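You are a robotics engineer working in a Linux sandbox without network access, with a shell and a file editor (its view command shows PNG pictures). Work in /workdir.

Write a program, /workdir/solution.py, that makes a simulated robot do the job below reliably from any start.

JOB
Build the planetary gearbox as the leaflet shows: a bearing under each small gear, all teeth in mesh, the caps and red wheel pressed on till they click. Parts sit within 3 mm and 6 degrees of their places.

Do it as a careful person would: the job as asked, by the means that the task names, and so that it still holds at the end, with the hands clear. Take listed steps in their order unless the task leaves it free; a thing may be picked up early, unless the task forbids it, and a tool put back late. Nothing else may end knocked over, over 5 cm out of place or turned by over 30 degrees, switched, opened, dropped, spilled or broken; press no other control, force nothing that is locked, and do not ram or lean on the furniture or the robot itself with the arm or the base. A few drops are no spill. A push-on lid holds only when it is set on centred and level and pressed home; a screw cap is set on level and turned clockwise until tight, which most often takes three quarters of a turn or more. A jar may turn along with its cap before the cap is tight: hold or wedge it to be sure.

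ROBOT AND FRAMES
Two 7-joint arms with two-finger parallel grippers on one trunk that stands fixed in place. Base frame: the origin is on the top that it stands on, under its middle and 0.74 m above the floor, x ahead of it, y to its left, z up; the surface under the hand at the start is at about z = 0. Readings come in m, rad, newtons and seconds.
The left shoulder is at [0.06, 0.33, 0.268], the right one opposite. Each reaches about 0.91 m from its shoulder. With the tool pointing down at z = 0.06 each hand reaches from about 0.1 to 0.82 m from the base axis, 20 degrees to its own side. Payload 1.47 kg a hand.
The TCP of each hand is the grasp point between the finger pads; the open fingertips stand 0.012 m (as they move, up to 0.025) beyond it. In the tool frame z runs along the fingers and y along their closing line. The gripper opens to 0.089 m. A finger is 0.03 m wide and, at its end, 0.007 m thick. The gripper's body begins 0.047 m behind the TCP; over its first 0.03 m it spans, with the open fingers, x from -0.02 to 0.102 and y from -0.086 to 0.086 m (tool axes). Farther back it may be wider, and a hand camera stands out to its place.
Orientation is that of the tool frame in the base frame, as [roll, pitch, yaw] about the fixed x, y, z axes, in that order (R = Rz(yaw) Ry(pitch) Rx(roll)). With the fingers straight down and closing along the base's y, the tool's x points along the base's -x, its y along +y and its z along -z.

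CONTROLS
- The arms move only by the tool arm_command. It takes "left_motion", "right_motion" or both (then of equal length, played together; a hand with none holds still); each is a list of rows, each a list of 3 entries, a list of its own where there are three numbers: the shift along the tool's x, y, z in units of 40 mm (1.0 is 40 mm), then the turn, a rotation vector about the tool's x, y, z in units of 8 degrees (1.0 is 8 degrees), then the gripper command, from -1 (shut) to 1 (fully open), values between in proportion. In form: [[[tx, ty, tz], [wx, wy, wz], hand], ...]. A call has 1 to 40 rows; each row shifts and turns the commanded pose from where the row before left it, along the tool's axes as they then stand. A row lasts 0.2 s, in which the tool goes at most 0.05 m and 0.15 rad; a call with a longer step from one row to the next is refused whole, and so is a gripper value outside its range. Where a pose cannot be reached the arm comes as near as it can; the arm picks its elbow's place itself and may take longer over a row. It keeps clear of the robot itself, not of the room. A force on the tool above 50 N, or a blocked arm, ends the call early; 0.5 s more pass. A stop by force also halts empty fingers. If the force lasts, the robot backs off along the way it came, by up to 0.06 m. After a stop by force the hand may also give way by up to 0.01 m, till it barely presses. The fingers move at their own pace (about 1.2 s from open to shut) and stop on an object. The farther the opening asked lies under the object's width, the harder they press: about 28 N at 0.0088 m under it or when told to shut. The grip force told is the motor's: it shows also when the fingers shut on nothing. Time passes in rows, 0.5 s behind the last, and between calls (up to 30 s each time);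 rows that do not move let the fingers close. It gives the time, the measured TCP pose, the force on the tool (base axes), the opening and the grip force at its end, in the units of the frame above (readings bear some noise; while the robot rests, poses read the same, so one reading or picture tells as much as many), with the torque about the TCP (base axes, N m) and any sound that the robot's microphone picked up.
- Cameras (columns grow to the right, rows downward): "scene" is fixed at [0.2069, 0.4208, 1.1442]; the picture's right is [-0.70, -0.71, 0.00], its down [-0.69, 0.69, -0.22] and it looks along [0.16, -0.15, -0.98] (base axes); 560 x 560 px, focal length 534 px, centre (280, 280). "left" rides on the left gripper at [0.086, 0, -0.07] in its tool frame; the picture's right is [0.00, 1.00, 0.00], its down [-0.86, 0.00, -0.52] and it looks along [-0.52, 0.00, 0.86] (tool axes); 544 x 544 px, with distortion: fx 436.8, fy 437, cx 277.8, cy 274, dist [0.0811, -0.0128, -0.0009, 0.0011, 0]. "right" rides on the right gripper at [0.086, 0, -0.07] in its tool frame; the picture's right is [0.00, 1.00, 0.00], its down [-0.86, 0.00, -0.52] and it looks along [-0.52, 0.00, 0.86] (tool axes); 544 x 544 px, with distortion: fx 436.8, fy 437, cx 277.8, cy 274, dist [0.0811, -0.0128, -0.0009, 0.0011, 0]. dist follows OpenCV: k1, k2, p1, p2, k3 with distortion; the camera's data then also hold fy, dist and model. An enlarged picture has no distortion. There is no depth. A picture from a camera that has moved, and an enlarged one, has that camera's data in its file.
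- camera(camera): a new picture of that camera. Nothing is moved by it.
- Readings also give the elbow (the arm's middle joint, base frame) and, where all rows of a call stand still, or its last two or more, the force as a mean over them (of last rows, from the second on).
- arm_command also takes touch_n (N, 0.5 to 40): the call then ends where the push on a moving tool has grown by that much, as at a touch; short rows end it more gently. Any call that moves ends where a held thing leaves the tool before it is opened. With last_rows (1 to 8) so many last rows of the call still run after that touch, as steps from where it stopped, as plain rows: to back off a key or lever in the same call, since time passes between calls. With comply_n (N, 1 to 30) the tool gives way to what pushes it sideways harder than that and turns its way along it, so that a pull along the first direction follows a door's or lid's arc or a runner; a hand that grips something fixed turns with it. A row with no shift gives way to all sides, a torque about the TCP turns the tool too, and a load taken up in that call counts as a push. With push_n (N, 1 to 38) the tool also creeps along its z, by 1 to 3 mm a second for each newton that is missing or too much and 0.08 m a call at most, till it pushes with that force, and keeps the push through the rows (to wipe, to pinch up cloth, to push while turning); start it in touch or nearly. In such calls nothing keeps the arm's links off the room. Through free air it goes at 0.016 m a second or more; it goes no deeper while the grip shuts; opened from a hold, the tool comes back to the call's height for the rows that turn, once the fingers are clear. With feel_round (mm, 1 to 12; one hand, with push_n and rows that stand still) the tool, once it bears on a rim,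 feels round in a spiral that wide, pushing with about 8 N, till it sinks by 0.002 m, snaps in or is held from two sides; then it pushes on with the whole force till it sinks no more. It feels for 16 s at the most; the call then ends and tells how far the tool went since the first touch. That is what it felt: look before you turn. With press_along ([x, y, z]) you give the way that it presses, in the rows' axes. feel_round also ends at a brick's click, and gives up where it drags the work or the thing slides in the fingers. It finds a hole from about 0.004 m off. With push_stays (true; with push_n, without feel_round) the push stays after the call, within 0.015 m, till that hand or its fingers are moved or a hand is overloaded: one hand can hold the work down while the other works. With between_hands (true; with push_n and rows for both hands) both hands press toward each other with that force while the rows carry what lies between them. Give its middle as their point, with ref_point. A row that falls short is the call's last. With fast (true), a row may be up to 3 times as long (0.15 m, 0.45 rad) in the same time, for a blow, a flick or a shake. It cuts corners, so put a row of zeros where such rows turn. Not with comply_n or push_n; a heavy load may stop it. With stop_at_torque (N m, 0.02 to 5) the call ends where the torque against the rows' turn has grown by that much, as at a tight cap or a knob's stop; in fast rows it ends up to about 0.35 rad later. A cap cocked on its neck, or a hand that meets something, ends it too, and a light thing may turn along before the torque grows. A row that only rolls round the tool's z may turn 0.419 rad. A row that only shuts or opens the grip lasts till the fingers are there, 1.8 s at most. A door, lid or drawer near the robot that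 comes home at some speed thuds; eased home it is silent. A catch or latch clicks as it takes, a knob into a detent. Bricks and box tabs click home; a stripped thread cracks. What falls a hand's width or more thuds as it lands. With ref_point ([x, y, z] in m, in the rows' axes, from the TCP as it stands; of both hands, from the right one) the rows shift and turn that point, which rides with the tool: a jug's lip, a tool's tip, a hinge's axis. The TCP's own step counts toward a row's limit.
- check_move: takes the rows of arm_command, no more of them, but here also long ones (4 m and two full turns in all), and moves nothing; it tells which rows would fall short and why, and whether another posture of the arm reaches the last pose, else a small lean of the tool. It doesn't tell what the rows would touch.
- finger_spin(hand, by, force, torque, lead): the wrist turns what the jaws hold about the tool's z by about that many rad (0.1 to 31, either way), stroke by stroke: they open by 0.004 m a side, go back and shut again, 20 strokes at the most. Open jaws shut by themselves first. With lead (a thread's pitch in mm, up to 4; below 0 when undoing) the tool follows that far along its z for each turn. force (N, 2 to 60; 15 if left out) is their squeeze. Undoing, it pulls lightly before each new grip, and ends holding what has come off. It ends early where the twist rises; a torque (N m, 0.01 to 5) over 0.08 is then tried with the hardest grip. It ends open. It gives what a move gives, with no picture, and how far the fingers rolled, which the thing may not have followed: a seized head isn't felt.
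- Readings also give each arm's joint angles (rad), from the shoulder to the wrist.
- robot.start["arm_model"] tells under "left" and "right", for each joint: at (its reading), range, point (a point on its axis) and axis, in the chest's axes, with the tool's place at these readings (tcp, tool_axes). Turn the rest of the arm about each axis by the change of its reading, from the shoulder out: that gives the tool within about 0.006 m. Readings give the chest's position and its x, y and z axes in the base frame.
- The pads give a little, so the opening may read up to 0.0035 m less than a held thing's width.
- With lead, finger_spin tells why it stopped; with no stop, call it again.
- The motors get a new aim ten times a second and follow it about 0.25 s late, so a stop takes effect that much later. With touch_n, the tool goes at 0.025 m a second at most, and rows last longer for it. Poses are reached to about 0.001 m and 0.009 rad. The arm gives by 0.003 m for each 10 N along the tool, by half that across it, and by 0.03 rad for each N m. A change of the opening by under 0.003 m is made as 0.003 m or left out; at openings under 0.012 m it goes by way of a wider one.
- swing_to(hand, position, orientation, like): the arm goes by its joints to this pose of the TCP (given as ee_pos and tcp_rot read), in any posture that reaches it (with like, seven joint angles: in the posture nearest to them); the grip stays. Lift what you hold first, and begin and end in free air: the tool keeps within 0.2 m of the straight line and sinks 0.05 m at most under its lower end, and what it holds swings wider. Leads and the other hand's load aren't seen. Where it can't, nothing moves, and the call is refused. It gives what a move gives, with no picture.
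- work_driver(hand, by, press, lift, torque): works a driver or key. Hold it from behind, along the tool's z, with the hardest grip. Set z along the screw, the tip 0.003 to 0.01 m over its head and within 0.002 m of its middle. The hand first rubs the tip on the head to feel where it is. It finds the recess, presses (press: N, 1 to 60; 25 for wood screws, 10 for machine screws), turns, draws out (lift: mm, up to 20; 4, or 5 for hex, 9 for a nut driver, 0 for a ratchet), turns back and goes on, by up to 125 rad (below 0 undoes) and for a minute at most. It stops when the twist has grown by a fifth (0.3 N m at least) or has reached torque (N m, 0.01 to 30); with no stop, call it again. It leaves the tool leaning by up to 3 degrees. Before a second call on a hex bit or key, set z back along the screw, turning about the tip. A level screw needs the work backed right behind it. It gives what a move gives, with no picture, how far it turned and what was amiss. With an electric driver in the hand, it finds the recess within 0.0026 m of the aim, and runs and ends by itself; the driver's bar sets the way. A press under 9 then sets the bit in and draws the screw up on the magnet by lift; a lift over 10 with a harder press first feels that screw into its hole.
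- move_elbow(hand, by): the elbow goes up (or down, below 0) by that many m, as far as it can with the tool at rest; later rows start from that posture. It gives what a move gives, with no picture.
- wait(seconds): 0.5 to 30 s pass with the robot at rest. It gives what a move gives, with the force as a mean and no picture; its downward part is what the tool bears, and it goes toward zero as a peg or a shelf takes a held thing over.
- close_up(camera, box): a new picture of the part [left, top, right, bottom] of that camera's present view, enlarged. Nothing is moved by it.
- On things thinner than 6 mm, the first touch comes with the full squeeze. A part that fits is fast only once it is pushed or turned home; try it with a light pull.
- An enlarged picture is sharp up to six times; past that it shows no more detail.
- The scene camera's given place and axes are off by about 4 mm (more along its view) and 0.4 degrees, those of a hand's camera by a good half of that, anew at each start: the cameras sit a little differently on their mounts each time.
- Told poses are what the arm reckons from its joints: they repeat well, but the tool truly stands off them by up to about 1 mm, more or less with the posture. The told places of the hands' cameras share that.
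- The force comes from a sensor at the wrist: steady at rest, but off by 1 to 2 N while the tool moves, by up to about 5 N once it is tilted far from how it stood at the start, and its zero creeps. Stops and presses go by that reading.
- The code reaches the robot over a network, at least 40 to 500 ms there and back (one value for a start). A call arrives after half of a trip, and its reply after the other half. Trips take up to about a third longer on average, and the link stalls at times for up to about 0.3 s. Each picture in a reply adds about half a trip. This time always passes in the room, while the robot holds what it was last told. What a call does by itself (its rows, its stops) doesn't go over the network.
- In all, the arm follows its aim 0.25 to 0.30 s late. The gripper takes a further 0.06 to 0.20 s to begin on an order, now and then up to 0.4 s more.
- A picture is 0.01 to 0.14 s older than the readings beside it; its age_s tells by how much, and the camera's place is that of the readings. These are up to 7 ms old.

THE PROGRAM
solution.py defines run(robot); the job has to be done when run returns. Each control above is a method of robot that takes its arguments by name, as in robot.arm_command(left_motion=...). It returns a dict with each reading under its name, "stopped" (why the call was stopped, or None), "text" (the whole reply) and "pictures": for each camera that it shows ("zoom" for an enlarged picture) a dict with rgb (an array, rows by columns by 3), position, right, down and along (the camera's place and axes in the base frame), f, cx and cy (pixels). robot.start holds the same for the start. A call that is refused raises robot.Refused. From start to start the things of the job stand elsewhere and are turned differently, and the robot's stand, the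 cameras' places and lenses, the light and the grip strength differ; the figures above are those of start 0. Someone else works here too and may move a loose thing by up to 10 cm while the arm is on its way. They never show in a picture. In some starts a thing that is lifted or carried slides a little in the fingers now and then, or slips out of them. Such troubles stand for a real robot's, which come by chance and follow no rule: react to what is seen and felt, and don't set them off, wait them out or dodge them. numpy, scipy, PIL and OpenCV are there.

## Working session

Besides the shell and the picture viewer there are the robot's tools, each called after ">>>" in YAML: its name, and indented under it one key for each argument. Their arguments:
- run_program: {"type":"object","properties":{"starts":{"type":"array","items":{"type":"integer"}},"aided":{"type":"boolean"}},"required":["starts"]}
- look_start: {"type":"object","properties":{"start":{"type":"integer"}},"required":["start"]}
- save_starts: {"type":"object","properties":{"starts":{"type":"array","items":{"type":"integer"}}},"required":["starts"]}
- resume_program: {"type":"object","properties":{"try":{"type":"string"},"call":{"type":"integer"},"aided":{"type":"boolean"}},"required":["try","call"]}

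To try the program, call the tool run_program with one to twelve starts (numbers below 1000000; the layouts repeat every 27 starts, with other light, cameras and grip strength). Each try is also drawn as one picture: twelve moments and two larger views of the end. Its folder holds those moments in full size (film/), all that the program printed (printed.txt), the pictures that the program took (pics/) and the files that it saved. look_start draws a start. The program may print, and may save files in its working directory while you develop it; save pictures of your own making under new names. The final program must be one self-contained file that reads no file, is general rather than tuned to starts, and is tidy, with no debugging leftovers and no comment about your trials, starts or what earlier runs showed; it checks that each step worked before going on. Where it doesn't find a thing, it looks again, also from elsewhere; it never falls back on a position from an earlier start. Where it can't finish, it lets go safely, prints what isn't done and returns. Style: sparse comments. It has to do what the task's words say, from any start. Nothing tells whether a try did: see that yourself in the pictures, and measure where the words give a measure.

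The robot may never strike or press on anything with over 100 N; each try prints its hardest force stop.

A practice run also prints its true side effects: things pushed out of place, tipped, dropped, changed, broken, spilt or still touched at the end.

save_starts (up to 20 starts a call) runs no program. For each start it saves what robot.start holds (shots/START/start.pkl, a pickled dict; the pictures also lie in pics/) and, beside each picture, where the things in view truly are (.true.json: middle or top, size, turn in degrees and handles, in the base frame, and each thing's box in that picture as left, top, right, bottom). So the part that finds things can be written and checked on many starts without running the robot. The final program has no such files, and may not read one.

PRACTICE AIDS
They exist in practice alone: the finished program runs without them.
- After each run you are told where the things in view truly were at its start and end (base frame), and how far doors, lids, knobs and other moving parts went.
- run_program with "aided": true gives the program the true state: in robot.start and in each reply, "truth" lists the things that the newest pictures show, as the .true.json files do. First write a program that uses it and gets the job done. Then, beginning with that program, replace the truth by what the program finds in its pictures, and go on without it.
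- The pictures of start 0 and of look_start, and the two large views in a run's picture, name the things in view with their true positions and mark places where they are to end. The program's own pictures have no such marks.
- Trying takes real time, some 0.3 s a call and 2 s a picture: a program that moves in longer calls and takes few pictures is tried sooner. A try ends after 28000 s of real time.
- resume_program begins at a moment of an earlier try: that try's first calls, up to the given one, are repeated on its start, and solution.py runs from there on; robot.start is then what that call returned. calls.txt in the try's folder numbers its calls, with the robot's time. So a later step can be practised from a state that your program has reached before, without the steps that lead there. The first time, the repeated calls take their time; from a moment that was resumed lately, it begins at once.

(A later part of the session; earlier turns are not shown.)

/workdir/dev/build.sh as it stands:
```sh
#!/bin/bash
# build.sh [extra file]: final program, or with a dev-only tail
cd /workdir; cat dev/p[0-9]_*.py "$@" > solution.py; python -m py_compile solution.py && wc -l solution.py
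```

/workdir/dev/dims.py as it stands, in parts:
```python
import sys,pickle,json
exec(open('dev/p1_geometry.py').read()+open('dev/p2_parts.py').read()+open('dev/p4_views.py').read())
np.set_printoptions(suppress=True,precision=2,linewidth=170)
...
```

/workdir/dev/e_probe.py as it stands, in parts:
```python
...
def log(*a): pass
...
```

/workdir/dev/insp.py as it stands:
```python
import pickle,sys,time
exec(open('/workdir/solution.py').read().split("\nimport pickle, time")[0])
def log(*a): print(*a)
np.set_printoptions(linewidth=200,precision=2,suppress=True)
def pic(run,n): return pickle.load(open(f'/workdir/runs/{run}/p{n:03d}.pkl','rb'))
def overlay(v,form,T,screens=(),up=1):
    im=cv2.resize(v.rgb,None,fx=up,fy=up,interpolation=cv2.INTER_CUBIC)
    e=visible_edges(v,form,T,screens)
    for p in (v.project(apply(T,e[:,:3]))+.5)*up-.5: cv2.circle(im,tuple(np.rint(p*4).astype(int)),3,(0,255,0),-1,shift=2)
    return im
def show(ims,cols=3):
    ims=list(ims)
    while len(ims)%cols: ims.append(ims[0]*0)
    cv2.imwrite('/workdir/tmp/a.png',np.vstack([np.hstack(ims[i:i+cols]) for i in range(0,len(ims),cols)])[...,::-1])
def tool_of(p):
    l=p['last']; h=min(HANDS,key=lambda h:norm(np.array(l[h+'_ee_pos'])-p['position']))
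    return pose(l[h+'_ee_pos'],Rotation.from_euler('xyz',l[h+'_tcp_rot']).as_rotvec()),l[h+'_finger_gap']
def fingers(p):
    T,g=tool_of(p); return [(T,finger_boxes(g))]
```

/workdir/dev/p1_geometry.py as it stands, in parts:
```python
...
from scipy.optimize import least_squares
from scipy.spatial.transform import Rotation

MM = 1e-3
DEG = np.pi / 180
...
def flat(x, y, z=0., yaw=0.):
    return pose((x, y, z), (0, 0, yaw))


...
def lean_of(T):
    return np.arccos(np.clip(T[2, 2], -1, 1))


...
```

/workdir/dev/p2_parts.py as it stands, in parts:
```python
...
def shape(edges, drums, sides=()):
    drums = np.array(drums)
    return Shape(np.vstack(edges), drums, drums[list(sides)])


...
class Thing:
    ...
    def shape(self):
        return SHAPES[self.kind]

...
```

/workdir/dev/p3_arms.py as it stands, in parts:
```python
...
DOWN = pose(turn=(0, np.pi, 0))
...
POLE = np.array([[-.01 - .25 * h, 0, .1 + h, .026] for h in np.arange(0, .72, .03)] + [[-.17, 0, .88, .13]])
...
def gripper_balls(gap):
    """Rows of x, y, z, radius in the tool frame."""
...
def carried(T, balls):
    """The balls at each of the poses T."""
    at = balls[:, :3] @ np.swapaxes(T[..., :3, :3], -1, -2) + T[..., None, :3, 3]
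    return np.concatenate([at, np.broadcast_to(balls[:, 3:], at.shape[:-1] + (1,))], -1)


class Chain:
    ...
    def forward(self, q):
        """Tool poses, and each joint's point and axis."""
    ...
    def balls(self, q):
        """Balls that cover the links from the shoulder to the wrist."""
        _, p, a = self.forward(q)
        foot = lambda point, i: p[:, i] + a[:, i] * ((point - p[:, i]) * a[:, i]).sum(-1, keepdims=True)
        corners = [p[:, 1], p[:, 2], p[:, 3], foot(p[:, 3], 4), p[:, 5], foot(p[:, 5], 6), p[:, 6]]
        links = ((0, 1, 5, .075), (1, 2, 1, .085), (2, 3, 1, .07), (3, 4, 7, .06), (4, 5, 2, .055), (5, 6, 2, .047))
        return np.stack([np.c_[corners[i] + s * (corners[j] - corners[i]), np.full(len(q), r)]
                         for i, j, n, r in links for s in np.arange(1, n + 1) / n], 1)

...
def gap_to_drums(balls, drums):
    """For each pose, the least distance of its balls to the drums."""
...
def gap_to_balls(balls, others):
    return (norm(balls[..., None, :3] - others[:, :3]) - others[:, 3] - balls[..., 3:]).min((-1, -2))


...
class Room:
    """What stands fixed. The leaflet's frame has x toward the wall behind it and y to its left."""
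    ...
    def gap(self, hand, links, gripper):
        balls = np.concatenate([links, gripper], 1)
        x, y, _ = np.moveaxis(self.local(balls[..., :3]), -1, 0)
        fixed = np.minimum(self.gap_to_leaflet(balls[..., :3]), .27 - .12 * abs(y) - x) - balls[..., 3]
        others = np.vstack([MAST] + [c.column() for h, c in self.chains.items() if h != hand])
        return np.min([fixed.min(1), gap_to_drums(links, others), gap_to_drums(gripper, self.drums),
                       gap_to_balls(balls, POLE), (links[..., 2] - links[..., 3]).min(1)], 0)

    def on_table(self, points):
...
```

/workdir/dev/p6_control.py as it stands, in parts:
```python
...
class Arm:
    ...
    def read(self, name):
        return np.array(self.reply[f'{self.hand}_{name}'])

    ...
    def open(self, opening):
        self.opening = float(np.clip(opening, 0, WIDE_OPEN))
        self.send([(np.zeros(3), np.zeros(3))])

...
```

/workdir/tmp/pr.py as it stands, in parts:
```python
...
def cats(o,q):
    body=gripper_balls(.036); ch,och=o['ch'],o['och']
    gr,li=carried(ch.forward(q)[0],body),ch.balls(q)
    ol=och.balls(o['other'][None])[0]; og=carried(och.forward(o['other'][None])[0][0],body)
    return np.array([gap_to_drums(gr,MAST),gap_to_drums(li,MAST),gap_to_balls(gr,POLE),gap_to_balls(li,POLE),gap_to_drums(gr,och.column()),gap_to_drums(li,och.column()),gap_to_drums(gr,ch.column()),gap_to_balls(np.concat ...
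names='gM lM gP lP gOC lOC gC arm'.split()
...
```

```bash
cd /workdir; sed -n '/p2[3-9]\]/p' runs/012_start55/log.txt | cut -c1-150; grep -B6 -A12 "left the tool" runs/012_start65/log.txt | cut -c1-150; grep -B5 -A3 -m1 -E "in hand \[0.56,0.24,6.2" runs/012*/log.txt | cut -c1-170
```

```text
[68 132s p23] base [0.13,-0.05,-0.16] [0.00,0.00,-0.13] z -0.17 q 0.83
[68 132s p23] in hand [-0.95,-0.08,1.99] [-0.06,-0.58,-0.00] ray 2.10 q 0.86
[70 135s p24] in hand [-0.33,-0.11,1.30] [0.05,0.02,-0.00] ray 1.17 q 0.90
[70 135s p24] stray [-0.35,0.24,0.02]
[71 139s p24] lowered 0.25 [0.29,0.04,-0.25] [0.02,-0.22,-0.80]
[74 143s p25] seated [0.14,-0.23,0.16] [-0.22,-0.01,-0.00] q 0.93
[74 143s p25] ---- bearing 0
[74 143s p25] plan left [451.16,339.59,15.40] True pitch 0.00
[78 147s p27] measured bearing [451.11,339.51,15.52] yaw 0.00 lean 0.02 q 0.91
[81 154s p27] closed 22.10 [-0.01,0.29,-0.68] [-0.40,0.30,0.50]
[84 158s p28] in hand [-0.94,-0.08,0.14] [0.07,-0.59,0.00] ray 0.75 q 0.89
[88 169s p28] plan right [434.52,210.76,3.40] False pitch 0.00
[186 331s p62]   gear planet -14.36 was -14.52 q 0.94
[186 331s p62]   gear planet 10.42 was 10.46 q 0.96
[186 331s p62] ---- ring 0
[186 331s p62] plan left [491.64,424.06,8.00] False pitch 0.00
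[190 337s p64] measured ring [493.30,424.05,7.83] yaw 2.68 lean 0.15 q 0.97
[193 344s p64] closed 16.10 [0.54,0.42,0.31] [-0.50,-0.10,0.30]
[194 346s p64] STOP arm_command stopped in row 9 (left hand): the held thing left the tool; the commanded pose is now the measured one
[194 346s p64] TROUBLE the ring has slipped out
[194 346s p64] LOST ring [475.60,479.20,104.10]
[194 346s p64] ---- ring 1
[196 350s p65] plan left [491.39,421.29,8.00] False pitch 0.00
[200 356s p67] measured ring [492.35,422.76,7.85] yaw 3.32 lean 0.16 q 0.96
[203 363s p67] closed 16.10 [-0.49,0.30,0.42] [-0.50,-0.20,0.70]
[206 367s p68] base [0.03,-0.10,0.19] [0.38,-0.09,0.32] z 0.23 q 0.90
[206 367s p68]   gear sun 3.42 was 3.43 q 0.97
[206 367s p68]   gear planet 12.07 was 12.76 q 0.96
[206 367s p68]   gear planet -14.43 was -14.36 q 0.82
[206 367s p68]   gear planet 10.31 was 10.42 q 0.98
[206 367s p68] in hand [0.98,-0.28,0.12] [-0.02,0.03,-0.01] ray -0.63 q 0.90
runs/012_start58/log.txt-[121 240s p41] ---- sun 0
runs/012_start58/log.txt-[121 240s p41] plan left [699.64,517.30,25.00] False pitch 0.00
runs/012_start58/log.txt-[125 244s p43] measured sun [697.51,513.91,25.25] yaw -5.21 lean 0.03 q 0.89
runs/012_start58/log.txt-[128 253s p43] closed 21.30 [-0.70,-0.02,1.01] [-0.20,0.10,0.00]
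runs/012_start58/log.txt-[131 258s p44] base [0.29,0.15,0.27] [-0.20,0.07,0.39] z 0.03 q 0.88
runs/012_start58/log.txt:[131 258s p44] in hand [0.56,0.24,6.20] [0.01,0.19,-0.19] ray 4.12 q 0.81
runs/012_start58/log.txt-[133 261s p45] in hand [0.65,0.26,6.19] [-0.10,0.40,-0.25] ray 4.04 q 0.82
runs/012_start58/log.txt-[133 261s p45] stray [-0.74,-0.13,-0.11]
runs/012_start58/log.txt-[134 264s p45] lowered 4.68 [-0.31,0.11,-4.68] [-0.15,-0.27,0.70]
```

```bash
cd /workdir; cat > tmp/an.py <<'E'
import sys,re,glob,numpy as np
from collections import defaultdict
np.set_printoptions(precision=2,suppress=True,linewidth=220)
D=defaultdict(lambda:defaultdict(list))
vec=lambda l:[[*map(float,m.split(','))] for m in re.findall(r'\[([-\d.,]+)\]',l)]
for f in sorted(glob.glob(f'/workdir/runs/{sys.argv[1]}*/log.txt')):
    kind=None; tt=''
    for l in open(f):
        w=l.split('] ',1)[1].split()
        if w[0]=='TEST_TURN': tt=w[1]
        if w[0]=='----': kind=w[1]
        k=kind
        if w[0]=='lowered': D['lowered'][k].append(float(w[1]))
        if w[0]=='again': D['again'][k].append(float(w[1]))
        if w[0]=='seated': v=vec(l); D['seated q'][k].append(float(w[-1])); D['seated xy'][k].append(np.hypot(*v[0][:2])); D['seated z'][k].append(v[0][2]); D['seated yaw'+tt][k].append(abs(v[1][2]))
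        if w[0]=='base': v=vec(l); D['base q'][k].append(float(w[-1])); D['base xy'][k].append(np.hypot(*v[0][:2])); D['base tilt'][k].append(np.hypot(*v[1][:2])); D['base z'][k].append(float(w[-3]))
        if w[:2]==['in','hand'] and w[2]!='LOST': D['ray'][k].append(float(w[-3])); D['hand q'][k].append(float(w[-1])); D['hand yaw'+tt][k].append(abs(vec(l)[1][2]))
        if w[0]=='measured': D['meas q'][k].append(float(w[-1]))
        if w[0]=='click': D['click'][k].append(w[1]=='True')
for name in sorted(D):
    print(name.ljust(14),' | '.join(f'{k[:3]} {min(v):.2f} {np.median(v):.2f} {max(v):.2f}' for k,v in D[name].items() if not('yaw' in name and k not in('sun','planet','ring'))))
E
python tmp/an.py 012; grep -h -B7 "does not go in" runs/012*/log.txt | cut -c1-130; grep -h -A4 "lowered 4.68" runs/012_start58/log.txt | cut -c1-130; grep -h -B3 "ring is none" runs/012_start67/log.txt | cut -c1-130
```

```text
again          pla -0.33 0.16 4.71 | bea -0.50 -0.10 0.03 | sun 0.08 0.08 0.08 | rin 2.60 2.60 2.60 | cap 0.92 2.65 8.30 | spa -0.60 -0.60 -0.60
base q         bea 0.70 0.83 0.93 | sun 0.76 0.84 0.92 | pla 0.74 0.83 0.95 | rin 0.68 0.82 0.92 | spa 0.73 0.83 0.91 | cov 0.76 0.82 0.85 | cap 0.79 0.85 0.91 | whe 0.85 0.88 0.91
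base tilt      bea 0.00 0.59 1.89 | sun 0.15 0.52 1.46 | pla 0.03 0.55 1.84 | rin 0.39 1.07 2.54 | spa 0.29 1.10 2.90 | cov 1.25 1.43 2.96 | cap 0.26 1.18 5.21 | whe 1.04 1.24 1.35
base xy        bea 0.03 0.38 1.35 | sun 0.18 0.33 1.61 | pla 0.01 0.21 1.32 | rin 0.10 0.46 1.59 | spa 0.15 0.50 1.69 | cov 0.17 0.34 0.62 | cap 0.08 0.59 2.11 | whe 0.43 0.63 1.23
base z         bea -0.32 0.01 1.51 | sun -0.41 0.02 1.79 | pla -0.36 -0.04 1.54 | rin -0.44 0.19 0.50 | spa -0.46 0.06 0.77 | cov -0.56 -0.10 0.14 | cap -2.22 -0.21 0.63 | whe -0.09 0.02 0.42
click          cap 1.00 1.00 1.00 | whe 1.00 1.00 1.00
hand q         bea 0.79 0.89 0.94 | sun 0.63 0.82 0.91 | pla 0.65 0.80 0.91 | rin 0.80 0.89 0.95 | spa 0.75 0.86 0.94 | cov 0.88 0.94 0.97 | cap 0.79 0.88 0.94 | whe 0.85 0.94 0.97
hand yaw0.00   sun 0.02 0.32 1.06 | pla 0.00 0.30 5.12 | rin 0.01 0.10 0.80
hand yaw7.50   sun 0.08 0.18 0.35 | pla 0.00 0.20 5.74 | rin 0.03 0.09 0.56
lowered        bea -0.71 -0.03 10.83 | sun -0.33 0.22 4.68 | pla -0.43 -0.05 5.76 | rin -0.74 0.02 2.60 | spa -0.91 -0.08 45.50 | cov -0.57 -0.15 0.39 | cap -0.90 0.10 9.22 | whe 0.56 1.40 1.88
meas q         bea 0.41 0.90 0.97 | sun 0.77 0.88 0.93 | pla 0.81 0.88 0.95 | rin 0.37 0.96 0.97 | spa 0.80 0.92 0.97 | cov 0.99 0.99 0.99 | cap 0.88 0.92 0.95 | whe 0.94 0.95 0.97
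ray            bea -0.92 0.19 2.10 | sun -0.23 0.83 4.12 | pla -1.66 0.97 2.01 | rin -0.63 -0.10 0.87 | spa -0.26 0.52 1.72 | cov 0.10 0.28 0.65 | cap -0.72 1.71 2.87 | whe 0.13 0.37 1.00
seated q       bea 0.80 0.90 0.96 | sun 0.82 0.88 0.93 | pla 0.83 0.89 0.95 | rin 0.91 0.97 0.98 | spa 0.80 0.86 0.94 | cov 0.95 0.96 0.97 | cap 0.78 0.91 0.94 | whe 0.87 0.92 0.95
seated xy      bea 0.11 0.35 1.02 | sun 0.12 0.42 0.96 | pla 0.16 0.58 1.27 | rin 0.45 0.81 1.40 | spa 0.12 0.52 0.88 | cov 0.24 0.32 0.47 | cap 0.11 0.62 1.17 | whe 0.21 0.55 0.57
seated yaw0.00 sun 0.06 0.32 0.68 | pla 0.02 0.80 8.09 | rin 0.05 0.07 0.18
seated yaw7.50 sun 0.09 0.18 0.25 | pla 0.02 0.24 1.12 | rin 0.12 0.73 2.53
seated z       bea -0.42 0.07 0.61 | sun -0.16 0.11 0.52 | pla -0.44 0.04 0.65 | rin -0.64 -0.19 1.31 | spa -0.49 0.09 0.62 | cov -0.39 -0.23 0.56 | cap -0.61 0.19 2.60 | whe 0.86 1.42 1.50
[340 658s p102] measured cap [247.07,-76.73,7.57] yaw 0.00 lean 0.21 q 0.94
[343 664s p102] closed 17.70 [0.39,-0.00,0.43] [-0.10,-0.30,0.30]
[347 670s p103] base [0.27,-1.15,-1.50] [-3.21,-0.93,-2.97] z -1.12 q 0.84
[347 670s p103] in hand [-1.03,0.14,1.44] [0.06,-0.29,0.00] ray 1.75 q 0.93
[349 673s p104] in hand [-0.77,0.12,1.22] [0.01,-0.39,0.00] ray 1.42 q 0.91
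[349 673s p104] stray [-0.74,-0.41,-0.13]
[350 675s p104] lowered 9.22 [0.59,-0.25,-9.22] [0.84,0.45,-0.70]
[351 675s p105] TROUBLE the cap does not go in
[352 678s p105] ---- cap 1
[354 679s p106] base [0.19,0.08,0.03] [-0.03,0.44,-0.44] z -1.08 q 0.85
[354 679s p106] in hand [-1.01,0.15,1.46] [0.06,0.04,-0.00] ray 1.76 q 0.92
[356 681s p107] in hand [-0.74,0.13,1.22] [-0.01,-0.35,0.00] ray 1.39 q 0.90
[356 681s p107] stray [-0.01,-0.71,0.15]
[357 684s p107] lowered 8.40 [1.19,-0.27,-8.39] [1.30,0.73,0.20]
[358 686s p107]   again 8.30 [1.02,-0.50,-8.29] [0.44,0.38,-0.30]
[359 686s p108] TROUBLE the cap does not go in
--
[319 621s p99] measured cap [380.05,-353.56,8.14] yaw 0.00 lean 0.19 q 0.91
[322 628s p99] closed 18.00 [-0.21,-0.13,0.66] [0.20,0.40,0.50]
[325 632s p100] base [1.04,0.37,-1.34] [1.15,0.54,-1.99] z -1.90 q 0.87
[325 632s p100] in hand [-0.52,0.37,1.92] [-0.09,-1.25,-0.00] ray 1.76 q 0.88
[327 635s p101] in hand [-0.40,0.29,1.85] [0.15,-0.36,-0.00] ray 1.64 q 0.81
[327 635s p101] stray [-0.40,-0.33,0.22]
[328 638s p101] lowered 9.01 [0.81,-0.58,-9.01] [1.99,0.50,0.21]
[329 638s p102] TROUBLE the cap does not go in
[134 264s p45] lowered 4.68 [-0.31,0.11,-4.68] [-0.15,-0.27,0.70]
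[135 267s p45]   again 0.08 [0.18,0.33,-0.08] [-0.55,-0.19,-0.10]
[138 270s p46] seated [0.96,-0.09,0.08] [0.03,0.00,0.09] q 0.88
[139 270s p47]   gear sun 0.06 was 0.09 q 0.98
[139 270s p47] ---- planet 0
[204 389s p62] ---- ring 0
[204 389s p62] plan right [177.42,-1.88,8.00] False pitch 0.00
[208 395s p64] measured ring [173.00,-4.51,7.60] yaw 4.05 lean 0.03 q 0.37
[208 395s p64] TROUBLE what looked like a ring is none
```

```bash
cd /workdir; dev/build.sh dev/e_log.py >/dev/null; cat > tmp/t20.py <<'E'
exec(open('/workdir/dev/insp.py').read())
ims=[]
for run,n in (('012_start65',103),('012_start65',105),('012_start67',100),('012_start67',102)):
    p=pic(run,n); ims.append(cv2.resize(p['rgb'],(544,544)))
    print([ (t['name'],t['centre'],t['yaw']) for t in p['truth'] if 'base' in t['name']] if isinstance(p['truth'],list) else p['truth'])
show(ims,2)
E
python tmp/t20.py; grep -h "calibrated" runs/012_start6[57]/log.txt; grep -hE "base \[|plan " runs/012_start65/log.txt | awk '{print $4,$5,$8}' | cut -c1-60 | tail -24 | paste - -
```

```text
[('gearbox base', [0.326, 0.34, 0.03], 130.0)]
[('gearbox base', [0.326, 0.34, 0.03], 130.0)]
[('gearbox base', [0.326, -0.104, 0.03], -149.0)]
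[('gearbox base', [0.325, -0.105, 0.03], -149.0)]
[42 89s p14] calibrated left base 4 [0.74,-0.52,-0.23,-0.39,-1.73,-1.26,-0.28,0.42,0.01,2.53,-1.50,0.20] rms 0.24
[52 109s p18] calibrated right base 3 [-1.67,0.51,2.40,0.99,0.32,0.63,-0.72,-0.83,0.01,1.11,-0.38,0.23] rms 0.66
[26 66s p11] calibrated right base 4 [1.62,0.90,-2.49,1.47,-2.82,-2.14,0.36,-1.30,-0.04,0.31,-0.91,0.83] rms 0.30
[35 83s p15] calibrated left base 4 [-0.81,-1.66,5.20,-0.75,3.56,2.28,-0.84,-0.12,0.08,0.87,-0.43,-0.32] rms 0.55
plan left pitch	base [-0.47,0.48,0.30] 0.10
plan left pitch	base [-0.54,0.11,-0.05] 0.05
plan left pitch	base [0.36,-0.36,0.09] 0.14
plan left pitch	base [0.58,0.11,0.24] 0.38
plan left pitch	base [0.27,-1.15,-1.50] -1.12
base [0.19,0.08,0.03] -1.08	base [0.18,-0.24,0.03] -1.05
plan left pitch	base [-0.85,1.18,0.84] -0.22
plan right pitch	plan right pitch
plan right pitch	plan right pitch
plan right pitch	plan right pitch
plan right pitch	plan right pitch
plan right pitch	plan right pitch
```

View /workdir/tmp/a.png

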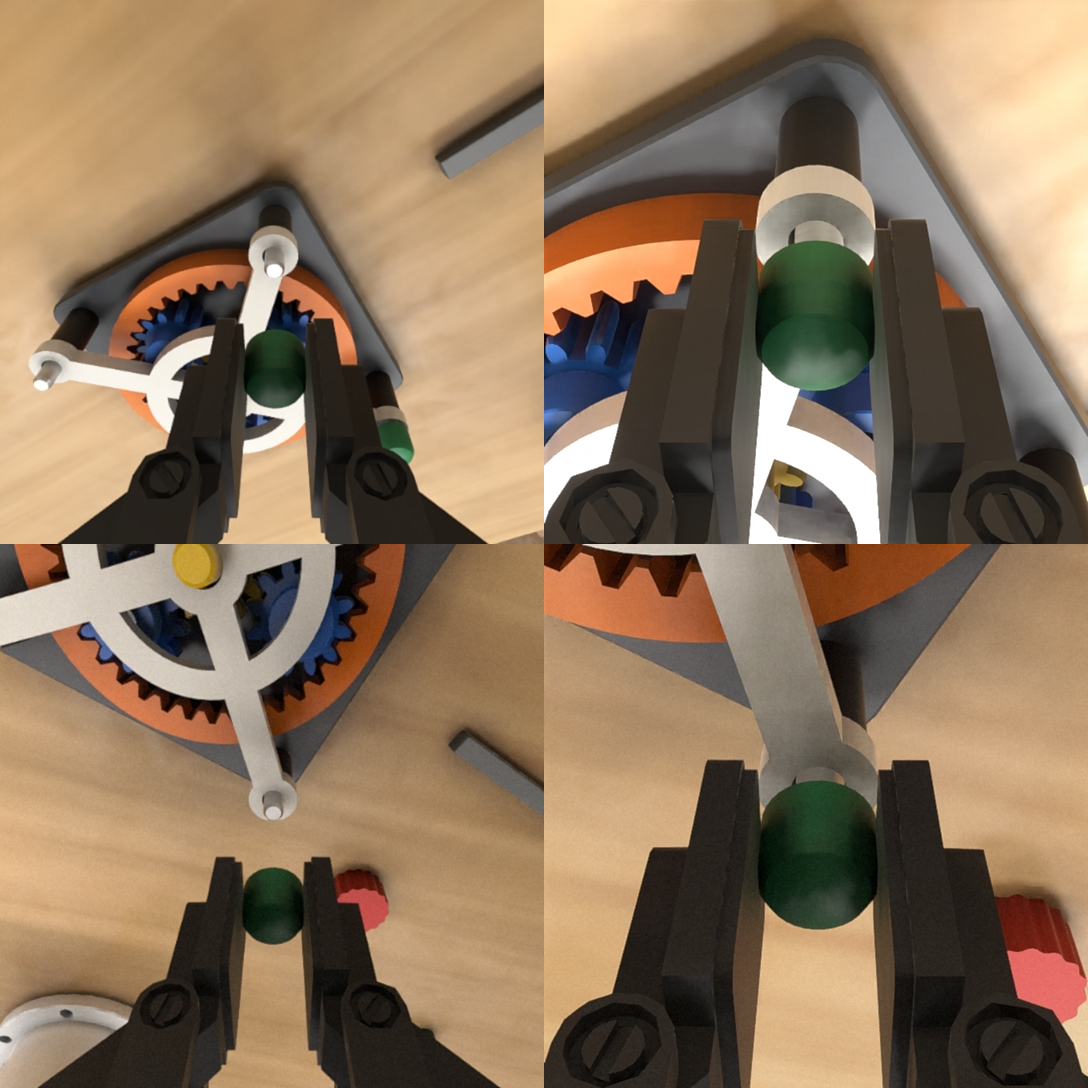

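```bash
cd /workdir; cat > tmp/an2.py <<'E'
import sys,re,glob,numpy as np
from collections import defaultdict
np.set_printoptions(precision=2,suppress=True,linewidth=220)
vec=lambda l:[[*map(float,m.split(','))] for m in re.findall(r'\[([-\d.,]+)\]',l)]
D=defaultdict(list); Z=defaultdict(list)
for f in sorted(glob.glob(f'/workdir/runs/{sys.argv[1]}*/log.txt')):
    for l in open(f):
        w=l.split('] ',1)[1].split()
        if w[0]=='----': kind=w[1]
        if w[0]=='plan': hand=w[1]; n=0
        if w[0]=='measured': mz=vec(l)[0][2]
        if w[0]=='closed': cz=vec(l)[0][2]; g=float(w[1]); n=0
        if w[0]=='base': Z[f[-10:-8],hand].append(float(w[-3]))
        if w[:2]==['in','hand'] and w[2]!='LOST':
            n+=1
            if n==1: first=vec(l)[0]
            if n==2: D[kind].append([g,cz,*first,*vec(l)[0],float(w[-3])])
        if w[0]=='lowered' and n==2: D[kind][-1].append(float(w[1])); n=3
for k,v in D.items():
    v=np.array([x for x in v if len(x)==10]); v=v[abs(v[:,7])<4]
    print(k.ljust(8),len(v),np.median(v,0),v.std(0)[:9],'corr',np.polyfit(v[:,1],v[:,7],1))
print({k:round(float(np.median(v)),2) for k,v in Z.items()})
E
python tmp/an2.py 012
```

```text
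bearing  38 [21.8  -0.29 -0.35 -0.04  0.11  0.01 -0.07 -0.21 -0.09 -0.03] [0.32 0.32 0.47 0.2  0.51 0.4  0.21 0.41 0.41] corr [0.9  0.15]
sun      8 [22.45  1.25 -0.04 -0.01  1.34  0.08 -0.04  1.33  0.78  0.1 ] [0.67 0.31 0.75 0.14 0.36 0.63 0.17 0.33 0.47] corr [0.87 0.27]
planet   26 [22.05  0.08 -0.87  0.1   0.9  -0.41  0.06  0.51  0.72 -0.05] [0.6  0.27 0.43 0.22 0.68 0.45 0.24 0.75 0.71] corr [1.01 0.26]
ring     8 [16.    0.49  0.09 -0.22  0.33  0.07 -0.21  0.37 -0.01  0.02] [0.15 0.17 0.48 0.53 0.32 0.48 0.53 0.27 0.41] corr [ 1.31 -0.22]
spacer   26 [15.55  0.31 -0.32  0.    0.54 -0.3  -0.01  0.52  0.53 -0.08] [0.4  0.28 0.71 0.3  0.36 0.73 0.28 0.39 0.55] corr [1.14 0.26]
cover    5 [82.    0.43 -0.01  0.15  0.34  0.02  0.1   0.33  0.26 -0.15] [0.11 0.1  0.22 0.14 0.2  0.25 0.16 0.21 0.19] corr [0.51 0.11]
cap      19 [17.7   0.4  -0.66  0.14  1.79 -0.54  0.12  1.64  1.54 -0.03] [0.16 0.35 0.58 0.22 0.52 0.58 0.19 0.48 0.66] corr [1.18 1.02]
wheel    4 [33.75  0.16 -0.18  0.14  0.48 -0.02  0.12  0.34  0.32  1.4 ] [0.34 0.29 0.47 0.19 0.14 0.46 0.18 0.16 0.22] corr [0.54 0.24]
{('54', 'left'): 0.01, ('54', 'right'): 0.02, ('55', 'left'): -0.09, ('56', 'left'): 0.08, ('56', 'right'): 0.1, ('57', 'left'): 0.08, ('57', 'right'): -0.07, ('58', 'left'): -0.02, ('58', 'right'): 0.04, ('59', 'right'): -0.07, ('59', 'left'): 1.51, ('65', 'left'): 0.05, ('65', 'right'): 0.09, ('66', 'right'): -0.19, ('66', 'left'): -0.06, ('67', 'left'): -0.03, ('67', 'right'): -0.07, ('69', 'left'): 0.06, ('69', 'right'): 0.15}
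```

```bash
cd /workdir; cp -r dev tmp/dev_012; python - <<'E'
import re
def sub(f,a,b):
    s=open(f).read(); assert s.count(a)==1,(f,a,s.count(a)); open(f,'w').write(s.replace(a,b))
sub('dev/p1_geometry.py',"from scipy.spatial.transform import Rotation\n","from scipy.sparse.csgraph import dijkstra\nfrom scipy.spatial.transform import Rotation\n")
f='dev/p3_arms.py'
sub(f,'''        """Balls that cover the links from the shoulder to the wrist."""''','''        """Balls that cover the links, from the shoulder's bulge to the wrist."""''')
sub(f,'''        corners = [p[:, 1], p[:, 2], p[:, 3], foot(p[:, 3], 4), p[:, 5], foot(p[:, 5], 6), p[:, 6]]
        links = ((0, 1, 5, .075), (1, 2, 1, .085), (2, 3, 1, .07), (3, 4, 7, .06), (4, 5, 2, .055), (5, 6, 2, .047))
''','''        corners = [p[:, 1], p[:, 2], p[:, 3], foot(p[:, 3], 4), p[:, 5], foot(p[:, 5], 6), p[:, 6],
                   p[:, 1] + .06 * self.signs[0] * a[:, 1]]
        links = ((0, 7, 1, .095), (0, 1, 5, .075), (1, 2, 1, .085), (2, 3, 1, .07), (3, 4, 7, .06), (4, 5, 2, .055),
                 (5, 6, 2, .047))
''')
sub(f,'''        return np.min([fixed.min(1), gap_to_drums(links, others), gap_to_drums(gripper, self.drums),
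                       gap_to_balls(balls, POLE), (links[..., 2] - links[..., 3]).min(1)], 0)
''','''        robot = np.min([gap_to_drums(links[:, :-4], others), gap_to_drums(balls[:, links.shape[1] - 4:], self.drums),
                        gap_to_balls(balls, POLE)], 0)
        return np.min([fixed.min(1), robot - .004, (links[..., 2] - links[..., 3]).min(1)], 0)
''')
E
dev/build.sh dev/e_log.py; cat > tmp/pr6.py <<'E'
__name__='x'
exec(open('/workdir/tmp/pr.py').read())
prev=None; G=[]
for o in R:
    if o['kind']=='probe' and o['ok'] and prev is not None and not prev['ok'] and prev['kind']=='probe':
        q=prev['b'][None]; ch,och=o['ch'],o['och']
        room=Room(flat(5,0),{o['hand']:ch,'o':och}); gr=carried(ch.forward(q)[0],gripper_balls(.036)); li=ch.balls(q)
        g=min(room.gap(o['hand'],li,gr)[0],gap_to_balls(np.concatenate([gr,li],1),och.balls(o['other'][None])[0])[0]-.004)
        c=cats(o,q)[0]
        G.append((round(g*1000),names[c.argmin()],round(lean_of(ch.forward(q)[0][0]@DOWN)/DEG)))
    prev=o
G.sort(); print(len(G),np.percentile([g[0] for g in G],[5,25,50,75,95]),G[-14:])
E
python tmp/pr6.py
```

```text
1731 solution.py
206 [-45. -21. -16. -12.  -2.] [(-4, 'gP', 0), (-4, 'gP', 15), (-2, 'gC', 15), (-2, 'gP', 0), (-1, 'gC', 30), (0, 'gC', 30), (0, 'gC', 30), (2, 'gC', 30), (4, 'gC', 30), (5, 'gOC', 30), (7, 'gC', 30), (11, 'gC', 30), (12, 'lP', 15), (14, 'lP', 30)]
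```

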